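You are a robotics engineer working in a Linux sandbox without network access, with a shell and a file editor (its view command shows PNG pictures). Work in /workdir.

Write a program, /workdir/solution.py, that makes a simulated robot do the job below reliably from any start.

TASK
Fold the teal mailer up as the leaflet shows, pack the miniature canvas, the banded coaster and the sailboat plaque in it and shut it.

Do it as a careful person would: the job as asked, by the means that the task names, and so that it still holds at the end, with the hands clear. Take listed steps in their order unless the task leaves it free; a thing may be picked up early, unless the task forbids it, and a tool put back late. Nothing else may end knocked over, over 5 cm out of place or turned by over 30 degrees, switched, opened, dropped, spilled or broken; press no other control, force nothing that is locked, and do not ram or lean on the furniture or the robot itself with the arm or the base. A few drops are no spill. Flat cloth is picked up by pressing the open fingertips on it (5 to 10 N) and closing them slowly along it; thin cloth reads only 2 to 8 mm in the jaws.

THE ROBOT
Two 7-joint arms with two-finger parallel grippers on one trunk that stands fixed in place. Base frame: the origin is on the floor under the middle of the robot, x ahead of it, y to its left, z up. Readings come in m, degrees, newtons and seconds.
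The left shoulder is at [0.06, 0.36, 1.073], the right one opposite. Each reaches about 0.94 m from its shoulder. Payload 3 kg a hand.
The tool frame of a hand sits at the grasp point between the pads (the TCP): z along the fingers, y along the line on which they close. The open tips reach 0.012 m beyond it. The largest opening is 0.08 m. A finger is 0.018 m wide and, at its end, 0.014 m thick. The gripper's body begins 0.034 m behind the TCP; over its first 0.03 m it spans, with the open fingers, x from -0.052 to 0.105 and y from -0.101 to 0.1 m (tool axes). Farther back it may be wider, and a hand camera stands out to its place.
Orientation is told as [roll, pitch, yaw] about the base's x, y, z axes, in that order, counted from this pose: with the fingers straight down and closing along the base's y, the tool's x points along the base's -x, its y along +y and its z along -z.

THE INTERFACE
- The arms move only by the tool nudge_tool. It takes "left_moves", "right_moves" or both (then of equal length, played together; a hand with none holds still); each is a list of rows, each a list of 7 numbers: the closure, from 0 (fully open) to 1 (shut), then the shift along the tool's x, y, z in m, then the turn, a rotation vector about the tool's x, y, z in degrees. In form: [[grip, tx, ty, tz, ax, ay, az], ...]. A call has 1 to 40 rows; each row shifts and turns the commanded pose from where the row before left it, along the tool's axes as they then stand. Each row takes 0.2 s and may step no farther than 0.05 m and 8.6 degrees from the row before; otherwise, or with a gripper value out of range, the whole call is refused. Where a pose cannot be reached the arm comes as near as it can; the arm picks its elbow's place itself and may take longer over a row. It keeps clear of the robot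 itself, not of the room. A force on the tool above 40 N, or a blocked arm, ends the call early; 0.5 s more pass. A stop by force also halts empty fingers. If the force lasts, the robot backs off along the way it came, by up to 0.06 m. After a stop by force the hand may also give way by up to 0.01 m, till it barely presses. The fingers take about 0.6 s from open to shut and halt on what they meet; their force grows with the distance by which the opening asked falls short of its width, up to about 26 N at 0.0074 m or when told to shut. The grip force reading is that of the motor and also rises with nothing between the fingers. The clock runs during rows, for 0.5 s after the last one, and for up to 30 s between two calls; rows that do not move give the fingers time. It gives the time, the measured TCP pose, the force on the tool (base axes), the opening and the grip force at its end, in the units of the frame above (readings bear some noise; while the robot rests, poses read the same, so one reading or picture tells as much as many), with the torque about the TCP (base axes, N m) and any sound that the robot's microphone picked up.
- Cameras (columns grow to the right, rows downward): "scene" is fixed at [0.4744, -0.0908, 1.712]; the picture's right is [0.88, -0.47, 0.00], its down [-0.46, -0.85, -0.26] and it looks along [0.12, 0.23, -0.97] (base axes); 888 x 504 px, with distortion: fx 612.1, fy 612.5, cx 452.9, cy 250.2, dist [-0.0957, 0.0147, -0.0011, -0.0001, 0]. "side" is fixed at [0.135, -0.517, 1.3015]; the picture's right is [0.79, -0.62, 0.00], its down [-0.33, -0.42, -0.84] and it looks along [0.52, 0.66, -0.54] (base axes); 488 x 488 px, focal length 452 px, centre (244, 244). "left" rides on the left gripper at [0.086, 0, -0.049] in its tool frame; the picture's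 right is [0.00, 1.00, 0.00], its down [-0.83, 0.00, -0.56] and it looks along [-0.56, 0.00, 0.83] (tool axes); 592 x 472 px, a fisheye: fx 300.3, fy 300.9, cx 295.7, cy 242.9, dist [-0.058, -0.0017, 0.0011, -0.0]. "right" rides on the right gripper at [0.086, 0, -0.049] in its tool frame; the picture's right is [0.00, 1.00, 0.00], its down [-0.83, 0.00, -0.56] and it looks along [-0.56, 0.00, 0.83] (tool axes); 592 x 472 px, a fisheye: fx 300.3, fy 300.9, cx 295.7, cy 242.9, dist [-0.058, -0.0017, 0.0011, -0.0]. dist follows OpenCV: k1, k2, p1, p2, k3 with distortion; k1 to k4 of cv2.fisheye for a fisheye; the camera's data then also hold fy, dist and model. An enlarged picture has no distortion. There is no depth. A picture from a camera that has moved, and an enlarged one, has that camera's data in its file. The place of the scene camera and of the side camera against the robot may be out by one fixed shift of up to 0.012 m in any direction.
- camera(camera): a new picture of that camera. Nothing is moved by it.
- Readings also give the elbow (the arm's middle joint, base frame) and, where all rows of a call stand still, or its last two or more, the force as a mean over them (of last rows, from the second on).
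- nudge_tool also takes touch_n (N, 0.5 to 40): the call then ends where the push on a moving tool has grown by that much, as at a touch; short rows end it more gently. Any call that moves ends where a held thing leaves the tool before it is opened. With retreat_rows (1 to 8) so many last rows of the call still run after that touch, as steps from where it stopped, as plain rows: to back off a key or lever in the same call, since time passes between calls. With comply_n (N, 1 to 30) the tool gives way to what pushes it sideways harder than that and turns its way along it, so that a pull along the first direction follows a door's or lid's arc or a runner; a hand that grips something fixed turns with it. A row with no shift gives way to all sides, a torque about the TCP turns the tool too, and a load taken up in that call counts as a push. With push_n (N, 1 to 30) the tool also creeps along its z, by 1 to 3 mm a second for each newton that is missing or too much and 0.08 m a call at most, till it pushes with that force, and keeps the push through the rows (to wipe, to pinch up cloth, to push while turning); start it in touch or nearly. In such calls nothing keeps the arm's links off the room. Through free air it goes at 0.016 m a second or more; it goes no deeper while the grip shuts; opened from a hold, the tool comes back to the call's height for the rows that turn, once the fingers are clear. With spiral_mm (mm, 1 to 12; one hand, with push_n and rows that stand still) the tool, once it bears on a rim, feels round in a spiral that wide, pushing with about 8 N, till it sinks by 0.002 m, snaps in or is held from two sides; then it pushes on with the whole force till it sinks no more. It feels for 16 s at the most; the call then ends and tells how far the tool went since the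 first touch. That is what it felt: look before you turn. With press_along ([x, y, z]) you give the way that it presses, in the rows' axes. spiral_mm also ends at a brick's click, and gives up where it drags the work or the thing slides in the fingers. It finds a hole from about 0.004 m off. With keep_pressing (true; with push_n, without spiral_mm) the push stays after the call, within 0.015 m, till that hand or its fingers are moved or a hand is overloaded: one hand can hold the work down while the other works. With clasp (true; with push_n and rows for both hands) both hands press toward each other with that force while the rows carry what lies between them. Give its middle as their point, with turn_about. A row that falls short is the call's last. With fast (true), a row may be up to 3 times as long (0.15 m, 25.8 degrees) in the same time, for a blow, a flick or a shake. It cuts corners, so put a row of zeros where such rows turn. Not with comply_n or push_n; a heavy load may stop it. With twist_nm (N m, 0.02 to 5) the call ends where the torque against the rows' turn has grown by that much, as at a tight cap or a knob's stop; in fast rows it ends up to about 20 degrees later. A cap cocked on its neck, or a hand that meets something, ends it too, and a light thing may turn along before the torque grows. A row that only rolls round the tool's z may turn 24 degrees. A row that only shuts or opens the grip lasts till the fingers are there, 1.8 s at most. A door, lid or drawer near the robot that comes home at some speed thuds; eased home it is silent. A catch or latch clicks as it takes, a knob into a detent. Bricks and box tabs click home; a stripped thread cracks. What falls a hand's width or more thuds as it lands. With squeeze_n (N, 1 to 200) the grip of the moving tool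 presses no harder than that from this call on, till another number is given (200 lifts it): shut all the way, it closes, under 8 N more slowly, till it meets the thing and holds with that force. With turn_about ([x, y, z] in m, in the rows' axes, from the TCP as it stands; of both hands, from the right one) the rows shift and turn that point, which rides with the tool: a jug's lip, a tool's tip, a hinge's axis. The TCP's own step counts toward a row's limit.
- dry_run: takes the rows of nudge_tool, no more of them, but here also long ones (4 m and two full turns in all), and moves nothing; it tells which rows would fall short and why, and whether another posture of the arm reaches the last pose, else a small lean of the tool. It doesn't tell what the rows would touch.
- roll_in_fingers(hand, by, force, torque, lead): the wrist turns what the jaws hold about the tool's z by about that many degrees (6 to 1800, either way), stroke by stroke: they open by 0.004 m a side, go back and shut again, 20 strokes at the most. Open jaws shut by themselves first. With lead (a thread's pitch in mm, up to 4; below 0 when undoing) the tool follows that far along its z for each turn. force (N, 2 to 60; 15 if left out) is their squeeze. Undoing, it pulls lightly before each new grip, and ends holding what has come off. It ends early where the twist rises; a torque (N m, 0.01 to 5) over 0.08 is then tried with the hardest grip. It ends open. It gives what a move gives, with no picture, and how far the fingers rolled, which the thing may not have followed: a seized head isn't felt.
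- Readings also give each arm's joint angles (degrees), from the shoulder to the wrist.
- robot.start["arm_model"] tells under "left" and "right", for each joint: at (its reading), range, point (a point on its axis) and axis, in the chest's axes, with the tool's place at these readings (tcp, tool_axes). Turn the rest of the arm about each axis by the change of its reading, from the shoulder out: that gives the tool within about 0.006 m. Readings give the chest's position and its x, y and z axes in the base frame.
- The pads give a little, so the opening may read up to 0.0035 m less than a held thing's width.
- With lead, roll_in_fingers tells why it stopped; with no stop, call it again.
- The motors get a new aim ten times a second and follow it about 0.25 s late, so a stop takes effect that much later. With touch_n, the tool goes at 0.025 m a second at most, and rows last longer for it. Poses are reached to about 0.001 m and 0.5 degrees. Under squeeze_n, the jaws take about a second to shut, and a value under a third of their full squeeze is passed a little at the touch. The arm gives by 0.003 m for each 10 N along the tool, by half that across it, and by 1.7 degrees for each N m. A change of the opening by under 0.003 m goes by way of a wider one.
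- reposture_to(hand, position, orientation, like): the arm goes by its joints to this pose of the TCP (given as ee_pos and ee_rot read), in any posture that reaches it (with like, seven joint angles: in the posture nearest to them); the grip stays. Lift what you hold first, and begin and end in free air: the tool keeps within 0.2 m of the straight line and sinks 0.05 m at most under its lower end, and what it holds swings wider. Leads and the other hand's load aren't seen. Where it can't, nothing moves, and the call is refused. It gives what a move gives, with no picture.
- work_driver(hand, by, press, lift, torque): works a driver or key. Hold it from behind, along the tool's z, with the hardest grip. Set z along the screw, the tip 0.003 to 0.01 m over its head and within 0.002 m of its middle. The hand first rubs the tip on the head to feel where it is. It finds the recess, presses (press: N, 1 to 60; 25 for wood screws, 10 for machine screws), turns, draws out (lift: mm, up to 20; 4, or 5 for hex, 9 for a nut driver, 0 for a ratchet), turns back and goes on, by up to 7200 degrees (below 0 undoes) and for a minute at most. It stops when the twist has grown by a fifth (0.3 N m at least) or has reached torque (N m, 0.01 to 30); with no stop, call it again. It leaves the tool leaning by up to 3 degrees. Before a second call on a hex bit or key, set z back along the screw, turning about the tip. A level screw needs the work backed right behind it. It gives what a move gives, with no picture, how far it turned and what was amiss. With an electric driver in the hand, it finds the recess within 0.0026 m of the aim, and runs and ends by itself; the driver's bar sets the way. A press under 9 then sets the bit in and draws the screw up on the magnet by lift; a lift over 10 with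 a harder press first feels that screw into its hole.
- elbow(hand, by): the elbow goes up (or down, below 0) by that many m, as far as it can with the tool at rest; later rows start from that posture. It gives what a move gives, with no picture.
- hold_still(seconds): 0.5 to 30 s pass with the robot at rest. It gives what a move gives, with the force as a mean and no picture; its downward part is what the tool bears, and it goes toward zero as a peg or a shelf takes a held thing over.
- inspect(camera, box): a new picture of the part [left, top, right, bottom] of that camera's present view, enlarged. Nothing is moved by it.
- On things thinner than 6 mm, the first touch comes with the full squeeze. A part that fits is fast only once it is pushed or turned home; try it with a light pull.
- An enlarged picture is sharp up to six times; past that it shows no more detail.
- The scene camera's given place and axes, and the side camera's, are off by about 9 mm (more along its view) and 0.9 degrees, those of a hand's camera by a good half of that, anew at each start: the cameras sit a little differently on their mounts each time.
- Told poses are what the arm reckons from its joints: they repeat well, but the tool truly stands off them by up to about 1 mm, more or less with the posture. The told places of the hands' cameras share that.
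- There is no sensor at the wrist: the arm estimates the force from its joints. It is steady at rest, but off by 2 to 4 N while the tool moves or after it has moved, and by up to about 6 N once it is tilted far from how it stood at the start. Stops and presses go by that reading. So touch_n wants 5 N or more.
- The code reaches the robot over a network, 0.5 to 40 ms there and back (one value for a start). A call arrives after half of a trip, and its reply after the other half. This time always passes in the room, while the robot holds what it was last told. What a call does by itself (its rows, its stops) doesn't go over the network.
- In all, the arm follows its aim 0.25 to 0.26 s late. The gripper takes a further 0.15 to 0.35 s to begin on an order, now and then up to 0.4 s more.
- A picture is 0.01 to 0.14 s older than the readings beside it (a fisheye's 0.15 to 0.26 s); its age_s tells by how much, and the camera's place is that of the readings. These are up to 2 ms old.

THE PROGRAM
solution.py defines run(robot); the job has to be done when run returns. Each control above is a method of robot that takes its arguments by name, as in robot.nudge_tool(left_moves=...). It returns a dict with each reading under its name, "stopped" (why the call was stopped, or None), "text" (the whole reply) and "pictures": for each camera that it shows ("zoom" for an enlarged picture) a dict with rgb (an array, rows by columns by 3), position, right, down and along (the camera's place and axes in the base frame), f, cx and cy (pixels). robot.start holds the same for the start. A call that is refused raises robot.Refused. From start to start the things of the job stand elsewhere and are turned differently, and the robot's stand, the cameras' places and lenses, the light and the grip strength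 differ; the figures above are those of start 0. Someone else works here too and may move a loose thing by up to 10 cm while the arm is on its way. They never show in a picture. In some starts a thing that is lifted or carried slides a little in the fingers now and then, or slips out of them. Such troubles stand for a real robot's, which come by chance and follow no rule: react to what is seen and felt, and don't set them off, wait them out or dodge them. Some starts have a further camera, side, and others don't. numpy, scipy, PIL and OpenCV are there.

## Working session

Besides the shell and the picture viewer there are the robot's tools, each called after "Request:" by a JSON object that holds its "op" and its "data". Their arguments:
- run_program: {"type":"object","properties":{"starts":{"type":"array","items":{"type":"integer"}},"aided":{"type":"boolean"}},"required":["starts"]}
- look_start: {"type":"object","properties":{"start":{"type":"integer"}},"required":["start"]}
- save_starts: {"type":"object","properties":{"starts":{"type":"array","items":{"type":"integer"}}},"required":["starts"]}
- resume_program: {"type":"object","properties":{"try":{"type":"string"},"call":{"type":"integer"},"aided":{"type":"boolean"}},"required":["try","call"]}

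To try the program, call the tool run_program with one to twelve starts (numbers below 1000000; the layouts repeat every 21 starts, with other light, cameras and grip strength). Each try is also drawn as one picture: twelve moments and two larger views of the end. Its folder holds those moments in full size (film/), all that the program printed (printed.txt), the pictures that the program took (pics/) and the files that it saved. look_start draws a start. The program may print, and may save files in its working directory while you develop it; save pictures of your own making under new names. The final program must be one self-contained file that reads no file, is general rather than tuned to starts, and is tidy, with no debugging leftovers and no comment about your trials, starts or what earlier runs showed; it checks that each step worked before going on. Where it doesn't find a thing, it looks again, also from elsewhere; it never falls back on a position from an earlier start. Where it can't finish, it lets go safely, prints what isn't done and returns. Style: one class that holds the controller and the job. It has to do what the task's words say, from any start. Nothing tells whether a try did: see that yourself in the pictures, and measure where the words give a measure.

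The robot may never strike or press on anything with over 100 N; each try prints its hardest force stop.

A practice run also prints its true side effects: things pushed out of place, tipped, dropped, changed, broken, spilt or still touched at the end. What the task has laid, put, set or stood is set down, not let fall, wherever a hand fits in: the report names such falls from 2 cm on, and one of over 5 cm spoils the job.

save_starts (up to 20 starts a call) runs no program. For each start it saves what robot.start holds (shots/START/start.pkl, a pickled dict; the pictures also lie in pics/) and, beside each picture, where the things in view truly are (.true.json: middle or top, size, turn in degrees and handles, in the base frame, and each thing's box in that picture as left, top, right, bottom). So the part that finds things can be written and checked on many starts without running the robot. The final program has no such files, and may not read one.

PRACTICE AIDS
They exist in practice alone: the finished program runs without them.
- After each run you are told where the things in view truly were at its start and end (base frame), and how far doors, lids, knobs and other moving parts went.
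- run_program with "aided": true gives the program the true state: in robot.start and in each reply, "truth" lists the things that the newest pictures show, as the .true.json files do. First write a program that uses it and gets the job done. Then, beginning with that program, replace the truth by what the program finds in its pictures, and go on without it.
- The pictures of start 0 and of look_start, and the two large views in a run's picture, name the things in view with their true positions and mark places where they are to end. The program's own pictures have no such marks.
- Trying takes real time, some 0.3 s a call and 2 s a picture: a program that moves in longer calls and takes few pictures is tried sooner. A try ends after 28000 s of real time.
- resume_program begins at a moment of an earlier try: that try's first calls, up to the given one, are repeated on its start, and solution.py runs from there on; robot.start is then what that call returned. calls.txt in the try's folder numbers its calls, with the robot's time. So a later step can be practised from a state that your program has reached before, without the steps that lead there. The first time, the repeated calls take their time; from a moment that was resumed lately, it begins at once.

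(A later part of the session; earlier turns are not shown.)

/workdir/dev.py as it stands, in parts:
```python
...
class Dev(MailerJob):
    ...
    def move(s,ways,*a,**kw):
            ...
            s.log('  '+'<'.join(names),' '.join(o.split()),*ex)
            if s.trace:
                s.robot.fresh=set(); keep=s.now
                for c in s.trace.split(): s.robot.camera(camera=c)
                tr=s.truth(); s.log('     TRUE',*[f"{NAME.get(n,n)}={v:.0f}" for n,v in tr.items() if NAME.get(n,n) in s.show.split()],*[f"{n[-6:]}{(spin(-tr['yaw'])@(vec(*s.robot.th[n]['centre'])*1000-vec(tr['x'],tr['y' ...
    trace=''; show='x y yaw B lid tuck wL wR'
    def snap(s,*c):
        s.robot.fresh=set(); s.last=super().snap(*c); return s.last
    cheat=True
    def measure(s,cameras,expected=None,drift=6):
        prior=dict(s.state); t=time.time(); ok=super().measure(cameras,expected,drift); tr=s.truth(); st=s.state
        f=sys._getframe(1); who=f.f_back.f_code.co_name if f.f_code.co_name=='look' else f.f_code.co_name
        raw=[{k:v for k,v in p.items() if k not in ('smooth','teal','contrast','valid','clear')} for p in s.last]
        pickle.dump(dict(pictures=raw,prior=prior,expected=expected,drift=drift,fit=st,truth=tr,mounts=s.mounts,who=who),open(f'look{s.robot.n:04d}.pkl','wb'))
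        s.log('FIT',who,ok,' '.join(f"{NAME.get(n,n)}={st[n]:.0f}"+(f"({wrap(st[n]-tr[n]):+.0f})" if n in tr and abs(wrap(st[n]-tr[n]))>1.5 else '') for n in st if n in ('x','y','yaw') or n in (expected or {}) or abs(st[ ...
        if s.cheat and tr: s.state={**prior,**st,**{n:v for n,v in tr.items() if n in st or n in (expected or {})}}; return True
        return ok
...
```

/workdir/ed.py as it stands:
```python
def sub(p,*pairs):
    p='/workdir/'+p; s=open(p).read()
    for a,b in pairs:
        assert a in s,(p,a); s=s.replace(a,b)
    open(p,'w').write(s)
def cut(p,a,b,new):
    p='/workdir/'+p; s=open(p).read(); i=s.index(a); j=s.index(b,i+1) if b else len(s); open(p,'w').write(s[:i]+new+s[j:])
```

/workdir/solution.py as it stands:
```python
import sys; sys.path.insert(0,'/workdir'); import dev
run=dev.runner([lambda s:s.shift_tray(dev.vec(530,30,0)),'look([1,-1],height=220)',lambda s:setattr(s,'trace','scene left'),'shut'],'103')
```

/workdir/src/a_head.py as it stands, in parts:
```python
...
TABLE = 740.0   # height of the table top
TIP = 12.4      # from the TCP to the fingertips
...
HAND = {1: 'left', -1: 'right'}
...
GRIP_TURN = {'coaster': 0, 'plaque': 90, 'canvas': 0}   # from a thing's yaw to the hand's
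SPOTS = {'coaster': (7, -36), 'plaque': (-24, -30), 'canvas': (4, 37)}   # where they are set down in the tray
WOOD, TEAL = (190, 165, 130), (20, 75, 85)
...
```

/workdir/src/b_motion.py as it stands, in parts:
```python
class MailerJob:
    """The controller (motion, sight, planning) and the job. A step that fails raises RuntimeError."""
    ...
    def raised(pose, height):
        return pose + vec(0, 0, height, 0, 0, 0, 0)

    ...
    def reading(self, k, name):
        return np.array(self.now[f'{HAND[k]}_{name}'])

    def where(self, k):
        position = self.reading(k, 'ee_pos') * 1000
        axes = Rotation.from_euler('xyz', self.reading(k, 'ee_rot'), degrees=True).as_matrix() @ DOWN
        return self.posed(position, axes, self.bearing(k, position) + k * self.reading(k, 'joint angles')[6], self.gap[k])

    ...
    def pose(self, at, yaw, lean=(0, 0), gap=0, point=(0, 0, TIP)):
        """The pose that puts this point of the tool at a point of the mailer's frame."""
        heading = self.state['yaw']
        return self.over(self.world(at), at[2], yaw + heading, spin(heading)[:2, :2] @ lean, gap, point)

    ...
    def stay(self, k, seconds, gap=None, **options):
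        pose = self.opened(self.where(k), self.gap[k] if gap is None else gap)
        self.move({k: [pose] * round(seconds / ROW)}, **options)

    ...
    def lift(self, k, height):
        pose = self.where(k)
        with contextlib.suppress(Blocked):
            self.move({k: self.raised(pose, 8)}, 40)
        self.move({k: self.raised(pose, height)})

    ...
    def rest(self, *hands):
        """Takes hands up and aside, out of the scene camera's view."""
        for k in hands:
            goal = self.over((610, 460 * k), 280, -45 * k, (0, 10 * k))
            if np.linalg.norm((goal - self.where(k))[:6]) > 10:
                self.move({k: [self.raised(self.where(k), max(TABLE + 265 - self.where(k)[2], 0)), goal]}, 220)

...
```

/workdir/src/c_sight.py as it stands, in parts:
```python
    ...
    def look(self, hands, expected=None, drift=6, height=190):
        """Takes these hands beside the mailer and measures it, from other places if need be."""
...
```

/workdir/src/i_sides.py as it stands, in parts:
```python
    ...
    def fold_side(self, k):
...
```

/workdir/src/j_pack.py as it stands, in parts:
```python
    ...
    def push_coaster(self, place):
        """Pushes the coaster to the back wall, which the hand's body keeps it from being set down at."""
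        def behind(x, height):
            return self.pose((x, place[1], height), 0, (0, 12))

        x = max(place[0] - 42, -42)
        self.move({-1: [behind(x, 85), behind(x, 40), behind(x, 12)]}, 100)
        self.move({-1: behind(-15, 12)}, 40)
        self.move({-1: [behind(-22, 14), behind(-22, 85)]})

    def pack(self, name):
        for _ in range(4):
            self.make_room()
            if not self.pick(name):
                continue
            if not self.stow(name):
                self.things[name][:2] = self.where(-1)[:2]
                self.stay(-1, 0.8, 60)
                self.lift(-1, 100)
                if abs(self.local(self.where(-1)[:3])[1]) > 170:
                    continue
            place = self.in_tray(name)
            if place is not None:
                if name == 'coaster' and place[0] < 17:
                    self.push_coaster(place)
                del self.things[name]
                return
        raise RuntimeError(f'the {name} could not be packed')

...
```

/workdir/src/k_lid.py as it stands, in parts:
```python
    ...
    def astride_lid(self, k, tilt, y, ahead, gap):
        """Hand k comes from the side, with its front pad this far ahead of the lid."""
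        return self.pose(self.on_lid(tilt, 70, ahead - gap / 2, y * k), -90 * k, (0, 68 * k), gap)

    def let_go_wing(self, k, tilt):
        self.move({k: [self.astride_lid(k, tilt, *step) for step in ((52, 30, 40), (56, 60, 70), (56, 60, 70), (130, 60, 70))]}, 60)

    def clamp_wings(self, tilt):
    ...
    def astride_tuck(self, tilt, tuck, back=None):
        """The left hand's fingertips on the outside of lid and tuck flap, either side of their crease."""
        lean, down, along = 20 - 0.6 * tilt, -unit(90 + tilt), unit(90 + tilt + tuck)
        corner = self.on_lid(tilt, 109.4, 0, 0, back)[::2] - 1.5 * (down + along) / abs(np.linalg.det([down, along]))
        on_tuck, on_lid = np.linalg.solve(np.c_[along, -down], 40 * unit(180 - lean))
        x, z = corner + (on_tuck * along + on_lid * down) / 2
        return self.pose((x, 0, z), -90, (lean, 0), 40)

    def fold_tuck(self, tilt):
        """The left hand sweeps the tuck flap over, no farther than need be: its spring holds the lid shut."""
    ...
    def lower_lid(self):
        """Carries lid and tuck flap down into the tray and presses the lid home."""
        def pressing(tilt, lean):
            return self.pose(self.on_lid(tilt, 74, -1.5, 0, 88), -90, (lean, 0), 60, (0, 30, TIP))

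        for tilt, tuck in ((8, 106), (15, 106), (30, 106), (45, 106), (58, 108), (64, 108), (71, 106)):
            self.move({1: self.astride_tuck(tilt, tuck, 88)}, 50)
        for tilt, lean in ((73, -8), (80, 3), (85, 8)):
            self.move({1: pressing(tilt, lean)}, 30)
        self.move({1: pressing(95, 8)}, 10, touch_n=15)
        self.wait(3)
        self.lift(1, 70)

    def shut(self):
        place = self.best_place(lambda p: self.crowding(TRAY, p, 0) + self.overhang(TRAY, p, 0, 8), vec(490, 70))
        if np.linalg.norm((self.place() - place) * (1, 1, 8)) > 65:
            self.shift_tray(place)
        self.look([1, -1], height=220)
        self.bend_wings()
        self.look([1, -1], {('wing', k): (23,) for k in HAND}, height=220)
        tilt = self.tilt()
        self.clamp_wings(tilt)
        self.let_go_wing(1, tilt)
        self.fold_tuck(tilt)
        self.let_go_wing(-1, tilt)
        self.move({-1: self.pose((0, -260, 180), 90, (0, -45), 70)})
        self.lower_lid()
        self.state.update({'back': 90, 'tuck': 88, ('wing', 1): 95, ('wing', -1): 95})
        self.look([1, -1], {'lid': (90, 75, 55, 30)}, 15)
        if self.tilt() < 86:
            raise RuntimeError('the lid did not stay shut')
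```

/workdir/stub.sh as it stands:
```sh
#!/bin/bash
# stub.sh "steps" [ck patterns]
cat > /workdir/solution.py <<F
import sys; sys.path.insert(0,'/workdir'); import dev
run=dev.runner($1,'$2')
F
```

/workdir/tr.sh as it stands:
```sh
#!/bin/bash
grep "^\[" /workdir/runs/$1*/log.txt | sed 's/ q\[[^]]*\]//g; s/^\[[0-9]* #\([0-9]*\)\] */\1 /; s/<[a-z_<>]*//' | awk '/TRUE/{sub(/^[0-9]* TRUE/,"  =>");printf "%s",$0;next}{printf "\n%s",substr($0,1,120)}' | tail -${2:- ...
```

```bash
cd /workdir; python3 - <<'E'
from ed import *
sub('src/k_lid.py',
('''        self.move({k: [self.astride_lid(k, tilt, *step) for step in ((52, 30, 40), (56, 60, 70), (56, 60, 70), (130, 60, 70))]}, 60)
''','''        self.stay(k, 1.2, 76)
        self.move({k: [self.astride_lid(k, tilt, y, 62, 76) for y in (56, 130)]}, 60)
'''),
('''        for tilt, tuck in ((8, 106), (15, 106), (30, 106), (45, 106), (58, 108), (64, 108), (71, 106)):
            self.move({1: self.astride_tuck(tilt, tuck, 88)}, 50)
        for tilt, lean in ((73, -8), (80, 3), (85, 8)):
            self.move({1: pressing(tilt, lean)}, 30)
''','''        for steps in (((10, 106), (20, 106), (30, 106), (42, 106)), ((52, 108),), ((58, 110), (64, 111), (71, 107))):
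            self.measure(['right', 'scene'], {'lid': (self.state['lid'],), 'tuck': (106,)})
            self.move({1: [self.astride_tuck(tilt, tuck, 88) for tilt, tuck in steps]}, 50)
            self.state.update(back=89, lid=steps[-1][0])
        self.move({1: [pressing(73, -8), pressing(80, 3), pressing(85, 8)]}, 30)
'''),
('''        self.let_go_wing(1, tilt)
        self.fold_tuck(tilt)
''','''        self.let_go_wing(1, tilt)
        self.state.update({('wing', 1): 93, ('wing', -1): 172})
        self.look([1], {'lid': (self.state['lid'] + 4,)}, height=220)
        tilt = self.tilt()
        self.fold_tuck(tilt)
'''),
('''        self.move({-1: self.pose((0, -260, 180), 90, (0, -45), 70)})
''','''        self.move({-1: self.pose((0, -240, 170), 90, (0, -35), 76)})
        self.state['wing', -1] = 98
'''))
E
./stub.sh "[lambda s:setattr(s,'trace','scene left'),'shut']" 106; grep -n "" runs/106_start15/calls.txt | sed -n 326p
```

```text
326:326 485.6 s camera
```

Request:
{"op": "resume_program", "data": {"try": "106_start15", "call": 326, "aided": true}}

```text
start 15: the program ran to its end; ended at 556 s after 127 calls; force stops 0; side effects: none; picture: runs/107_start15/film.png
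truly, at the start (base frame, m): teal mailer middle [0.627, 0.126, 0.741], turned -135.0 degrees; miniature canvas middle [0.643, -0.197, 0.748], turned -137.0 degrees; teal mailer inside top [0.63, 0.124, 0.743], turned -135.0 degrees; banded coaster middle [0.539, -0.149, 0.748], turned 45.0 degrees; sailboat plaque middle [0.46, -0.086, 0.749], turned 117.0 degrees; teal mailer front wall middle [0.567, 0.187, 0.741], turned to 0.0 degrees (shut 90.0, open 0.0); teal mailer left front ear middle [0.648, 0.267, 0.741], turned to -0.0 degrees (shut 90.0, open 0.0); teal mailer left outer wall middle [0.713, 0.213, 0.741], turned to -0.0 degrees (shut 90.0, open 0.0); teal mailer right front ear middle [0.486, 0.104, 0.741], turned to -0.0 degrees (shut 90.0, open 0.0); teal mailer left wall top middle [0.736, 0.236, 0.741], turned to 0.0 degrees (shut 90.0, open 0.0); teal mailer left inner wall middle [0.759, 0.259, 0.741], turned to 0.0 degrees (shut 90.0, open 0.0); teal mailer right outer wall middle [0.541, 0.04, 0.741], turned to -0.0 degrees (shut 90.0, open 0.0); teal mailer back wall middle [0.688, 0.066, 0.741], turned to -0.0 degrees (shut 90.0, open 0.0); teal mailer right lid wing middle [0.675, -0.067, 0.741], turned to 0.0 degrees (shut 90.0, open 0.0); teal mailer left back ear middle [0.768, 0.148, 0.741], turned to 0.0 degrees (shut 90.0, open 0.0); teal mailer right wall top middle [0.518, 0.017, 0.741], turned to 0.0 degrees (shut 90.0, open 0.0)
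truly, at the end (base frame, m): teal mailer middle [0.541, 0.037, 0.741], turned -92.0 degrees; miniature canvas middle [0.538, 0.075, 0.751], turned -179.0 degrees; teal mailer inside top [0.545, 0.037, 0.743], turned -92.0 degrees; banded coaster middle [0.556, -0.003, 0.751], turned 43.0 degrees; sailboat plaque middle [0.509, 0.006, 0.752], turned 87.0 degrees; teal mailer left wall top middle [0.543, 0.127, 0.8], turned to 82.9 degrees (shut 90.0, open 0.0); teal mailer right wall top middle [0.538, -0.053, 0.8], turned to 77.4 degrees (shut 90.0, open 0.0); teal mailer left outer wall middle [0.543, 0.13, 0.771], turned to 89.6 degrees (shut 90.0, open 0.0); teal mailer right outer wall middle [0.538, -0.056, 0.771], turned to 89.7 degrees (shut 90.0, open 0.0); teal mailer left lid wing middle [0.543, 0.118, 0.776], turned to 93.2 degrees (shut 90.0, open 0.0); teal mailer right inner wall middle [0.538, -0.049, 0.772], turned to 101.8 degrees (shut 90.0, open 0.0); teal mailer left inner wall middle [0.543, 0.123, 0.772], turned to 96.3 degrees (shut 90.0, open 0.0); teal mailer right lid wing middle [0.539, -0.04, 0.776], turned to 103.2 degrees (shut 90.0, open 0.0); teal mailer lid middle [0.541, 0.037, 0.797], turned to 91.2 degrees (shut 90.0, open 0.0); teal mailer front wall middle [0.484, 0.039, 0.77], turned to 88.6 degrees (shut 90.0, open 0.0); teal mailer tuck flap middle [0.487, 0.038, 0.769], turned to 88.3 degrees (shut 90.0, open 0.0)
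truly, parts that move: teal mailer front wall turns from 90 (shut) to 0 (open) degrees: 0 at the start, 0 to 88.9 on the way, 88.6 at the end; teal mailer left front ear turns from 90 (shut) to 0 (open) degrees: -0 at the start, -0 to 89.5 on the way, 89.5 at the end; teal mailer left outer wall turns from 90 (shut) to 0 (open) degrees: -0 at the start, -0 to 89.6 on the way, 89.6 at the end; teal mailer right front ear turns from 90 (shut) to 0 (open) degrees: -0 at the start, -0 to 89.5 on the way, 89.5 at the end; teal mailer left wall top turns from 90 (shut) to 0 (open) degrees: 0 at the start, 0 to 83 on the way, 82.9 at the end; teal mailer left inner wall turns from 90 (shut) to 0 (open) degrees: 0 at the start, 0 to 96.3 on the way, 96.3 at the end; teal mailer right outer wall turns from 90 (shut) to 0 (open) degrees: -0 at the start, -0 to 89.7 on the way, 89.7 at the end; teal mailer back wall turns from 90 (shut) to 0 (open) degrees: -0 at the start, -0 to 91.3 on the way, 91.2 at the end
resumed 106_start15/ck_look1m1height220.pkl 0.4
OK 556
```

```bash
cd /workdir; ./tr.sh 107 24 | sed 's/canvas.*plaque/pl/'
```

```text
383 both |L [ 69 49 129] F[-2 1 -2] op7.0 |R [ 70 -50 129] F[ 4 -2 0] op6.6  => x=538 y=35 yaw=1 B=84 lid=4 wL=172 wR=172 tuck=0 oaster[ 18 -38  11] pl[-28 -31  12]
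386 stay |L [ 70 49 129] F[-2 2 -2] op76.4  => x=541 y=37 yaw=-2 B=84 lid=4 wL=114 wR=172 tuck=0 oaster[ 18 -37  11] pl[-28 -30  12]
389 let_go_wing |L [ 48 131 131] F[-1 1 -3] op76.4  => x=542 y=38 yaw=-2 lid=4 wL=93 wR=172 tuck=0 oaster[ 17 -38  11] pl[-29 -31  12]
392 look |L [-30 181 220] F[ 0 -1 2] op80.0  => x=542 y=38 yaw=-2 B=84 lid=4 wL=93 wR=172 tuck=0 oaster[ 17 -38  11] pl[-29 -31  12]
397 FIT shut True x=542 y=37 yaw=-2 lid=4
398 fold_tuck |L [108 0 201] F[1 0 1] op40.2  => x=543 y=39 yaw=-3 B=84 lid=4 wL=93 wR=172 tuck=0 oaster[ 17 -38  11] pl[-29 -32  12]
401 fold_tuck |L [ 46 0 162] F[ 2 -1 5] op39.8  => x=542 y=37 yaw=-1 B=84 lid=7 wL=93 wR=172 tuck=94 oaster[ 18 -38  11] pl[-30 -31  12]
404 fold_tuck |L [ 47 0 153] F[2 0 7] op40.2  => x=542 y=37 yaw=-1 B=84 lid=6 wL=93 wR=172 tuck=106 oaster[ 18 -38  11] pl[-30 -31  12]
407 stay |R [ 62 -52 129] F[ 3 -2 1] op76.0  => x=542 y=37 yaw=-1 B=84 lid=6 wL=93 wR=128 tuck=106 oaster[ 17 -38  11] pl[-30 -31  12]
410 let_go_wing |R [ 39 -131 129] F[ 3 -1 0] op76.0  => x=542 y=37 yaw=-1 B=84 lid=6 wL=93 wR=103 tuck=106 oaster[ 18 -38  11] pl[-30 -31  12]
413 shut |R [ 1 -240 170] F[1 0 0] op76.0  => x=542 y=37 yaw=-1 B=84 lid=6 wL=93 wR=103 tuck=107 oaster[ 18 -38  11] pl[-30 -31  12]
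418 FIT lower_lid True x=542 y=38 yaw=-1 lid=5 wR=98(-5) tuck=106
419 lower_lid |L [-13 0 116] F[ 0 -1 8] op40.2  => x=543 y=37 yaw=-1 B=91 lid=39 wL=93 wR=103 tuck=110 oaster[ 17 -38  11] pl[-30 -31  12]
424 FIT lower_lid True x=542 y=38 yaw=-1 lid=40 tuck=106(-3)
425 lower_lid |L [-20 0 104] F[-1 0 8] op40.6  => x=544 y=37 yaw=-1 B=91 lid=49 wL=93 wR=103 tuck=110 oaster[ 17 -38  11] pl[-30 -31  12]
430 FIT lower_lid True x=543 y=38 yaw=-1 lid=48 Ro=89 tuck=109
431 lower_lid |L [-28 0 77] F[3 0 6] op41.0  => x=546 y=37 yaw=-1 B=91 lid=68 wL=93 wR=103 tuck=110 oaster[ 16 -39  11] pl[-31 -32  12]
434 lower_lid |L [-45 0 71] F[0 0 6] op59.7  => x=540 y=36 yaw=-2 B=91 lid=84 wL=93 wR=103 tuck=95 oaster[ 16 -38  11] pl[-31 -31  12]
437 lower_lid |L [-44 0 63] F[-3 0 17] op58.9  => x=541 y=37 yaw=-2 B=91 lid=91 wL=93 wR=103 tuck=88 oaster[ 16 -39  11] pl[-31 -32  12]
441 lift |L [-44 0 66] F[ 1 -1 3] op60.1  => x=541 y=37 yaw=-2 lid=91 wL=93 wR=103 tuck=88 oaster[ 16 -39  11] pl[-31 -32  12]
444 lift |L [-44 0 133] F[0 0 1] op60.1  => x=541 y=37 yaw=-2 B=91 lid=91 wL=93 wR=103 tuck=88 oaster[ 16 -39  11] pl[-31 -32  12]
447 look |L [-29 180 189] F[1 2 2] op80.0 |R [ -30 -179 190] F[ 1 -1 1] op80.0  => x=541 y=37 yaw=-2 B=91 lid=91 wL=93 wR=103 tuck=88 oaster[ 16 -39  11] pl[-31 -32  12]
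453 FIT shut True x=540 y=37 yaw=-2 lid=114(+22) eLF=87 wR=96(-7)
453 CHECKPOINT shut 453 {'x': 541, 'y': 37, 'yaw': -2, 'F': 89, 'B': 91, 'Lo': 90, 'Lt': 83, 'Li': 96, 'Ro': 90, 'Rt': 7
```

```bash
cd /workdir; python3 - <<'E'
from ed import *
sub('src/j_pack.py',('self.move({-1: behind(-15, 12)}, 40)','self.move({-1: behind(-11, 12)}, 40)'),('[behind(-22, 14), behind(-22, 85)]','[behind(-18, 14), behind(-18, 85)]'),('place[0] < 17','place[0] < 21'))
sub('src/a_head.py',("'plaque': (-24, -30)","'plaque': (-21, -30)"))
E
cat > src/z_run.py <<'E'

    # ------------------------------------------------------------------ the job

    def withdraw(self):
        """Sets down whatever is still held, lets go and takes both hands up."""
        for k in HAND:
            with contextlib.suppress(Blocked, self.robot.Refused):
                here = self.where(k)
                if self.gap[k] == 0 and self.reading(k, 'opening') > 0.04:
                    self.move({k: self.raised(here, TABLE + TIP - here[2])}, 15, touch_n=6)
                self.stay(k, 1, min(self.reading(k, 'opening') * 1000 + 20, 80), squeeze_n=200)
            with contextlib.suppress(Blocked, self.robot.Refused):
                self.lift(k, max(TABLE + 180 - self.where(k)[2], 10))
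        with contextlib.suppress(Blocked, self.robot.Refused):
            self.rest(1, -1)

    def do(self):
        steps = {
            'find the blank and the things': self.survey,
            'clear the way': self.clear_way,
            'slide the blank to the edge': self.slide_to_brink,
            'raise the front wall': self.raise_front,
            'raise the back wall': self.raise_back,
            'set the front crease': self.crease_front,
            'fold the ears': self.fold_ears,
            'fold the right side': lambda: self.fold_side(-1),
            'fold the left side': lambda: self.fold_side(1),
            'pack the things': self.pack_all,
            'shut the lid': self.shut,
        }
        for number, step in enumerate(steps.values()):
            try:
                step()
            except (RuntimeError, self.robot.Refused) as error:
                print(f"Stopped: {error}. Not done: {', '.join(list(steps)[number:])}.")
                break
        else:
            print('The mailer is folded, packed and shut.')
        self.withdraw()


def run(robot):
    MailerJob(robot).do()
E
cat build.py; cat src/g_blank.py; sed -i 's/    cheat=True/    cheat=False/' dev.py; ./stub.sh "dev.ALL" ""; echo "ALL=['survey','clear_way','slide_to_brink','raise_front','raise_back','crease_front','fold_ears','fold_side(-1)','fold_side(1)','pack_all','shut','withdraw']" >> dev.py; python3 -c "import dev"
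```

```text
import glob
def source(): return ''.join(open(f).read() for f in sorted(glob.glob('/workdir/src/*.py')))
if __name__=='__main__': open('/workdir/solution.py','w').write(source())

    # ------------------------------------------------------------------ the flat blank

    def survey(self):
        """Looks at the table from several sides; finds the blank, the cameras' errors, the things and the room."""
        pictures = [self.prepared(name, self.now['pictures'][name]) for name in self.mounts]
        for _ in range(3):
            self.state, score = self.find_blank(pictures)
            middle = self.world((60, 0, 0))[:2] if score > 0.4 else vec(520, 100)
            beside = {k: self.unfolded(k, self.over(middle + (-50, 190 * k), 270, -90 * k, (0, 12 * k))) for k in HAND}
            self.move(beside)
            pictures += self.snap('left', 'right')
            self.state, score = self.find_blank(pictures)
            if score > 0.65:
                break
        else:
            raise RuntimeError('the mailer was not found')
        middle, close = self.world((60, 0, 0))[:2], []
        for k in HAND:
            self.move({k: self.unfolded(k, self.over(middle + (-110, 60 * k), 230, 0, (0, 12 * k)))})
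            pictures += self.snap(HAND[k])
            self.move({k: self.unfolded(k, self.over(middle + (-50, 110 * k), 140, -45 * k, (0, 20 * k)))})
            close += self.snap(HAND[k])
            self.rest(k)
        pictures = pictures[3:] + self.snap('scene')
        spread = {'x': 15, 'y': 15, 'yaw': 5, **{name: 0.5 for name in PANELS if name != 'floor'}}
        state, _ = self.fit(pictures + close, self.state, spread, calibrate=True)
        self.state = {name: state[name] for name in self.state}
        for name in THINGS:
            place = self.find_thing(name, [pictures[-1], pictures[-2]])
            if place is None:
                self.search_thing(name)
            else:
                self.things[name] = place
        self.map_table(pictures)

    def see_blank(self, k):
        """Finds the flat blank anew, with the scene camera and with hand k's."""
        for view in range(3):
            if view < 2:
                spot = self.world((60, 0, 0))[:2] + (-60, (130 + 80 * view) * k)
                self.travel(k, self.unfolded(k, self.over(spot, 230, -70 * k, (0, 12 * k))))
            else:
                self.rest(1, -1)
            pictures = self.snap(HAND[k], 'scene')
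            state, score = self.find_blank(pictures)
            if score > 0.6:
                self.state, _ = self.fit(pictures, state, {'x': 10, 'y': 10, 'yaw': 4})
                return
        raise RuntimeError('the blank was lost from sight')

    def clear_way(self):
        """Plans the mailer's places and moves the things that lie on its way."""
        for _ in range(5):
            self.plan_places()
            names, apart = self.in_the_way()
            if not names:
                return
            for name in names:
                self.park(name, apart)

    def slide_to_brink(self):
        """Slides the blank under the fingertips till its front wall overhangs the table's edge."""
        for _ in range(12):
            miss = self.local((*self.brink[:2], TABLE))
            if abs(miss[0]) < 6 and abs(miss[1]) < 25 and abs(wrap(self.brink[2] - self.state['yaw'])) < 4:
                return
            k, poses = self.plan_stroke(self.slide_path(self.brink))
            creep = (poses[-1] - poses[max(len(poses) - 12, 0)]) * vec(1, 1, 0, 1, 0, 0, 0)
            poses.append(poses[-1] + creep * min(0.3, 15 / (np.linalg.norm(creep) + 1e-9)))
            self.rest(-k)
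            self.travel(k, self.raised(poses[0], 25))
            self.press(k, poses[0], 9)
            sunk = self.where(k)[2] - poses[0][2]
            with contextlib.suppress(Blocked):
                self.move({k: [self.raised(pose, sunk) for pose in poses[:1] + poses]}, 55, 25,
                          push_n=9, press_along=self.downward(k))
            self.lift(k, 40)
            self.see_blank(k)
        raise RuntimeError('the blank could not be slid to the edge')
```

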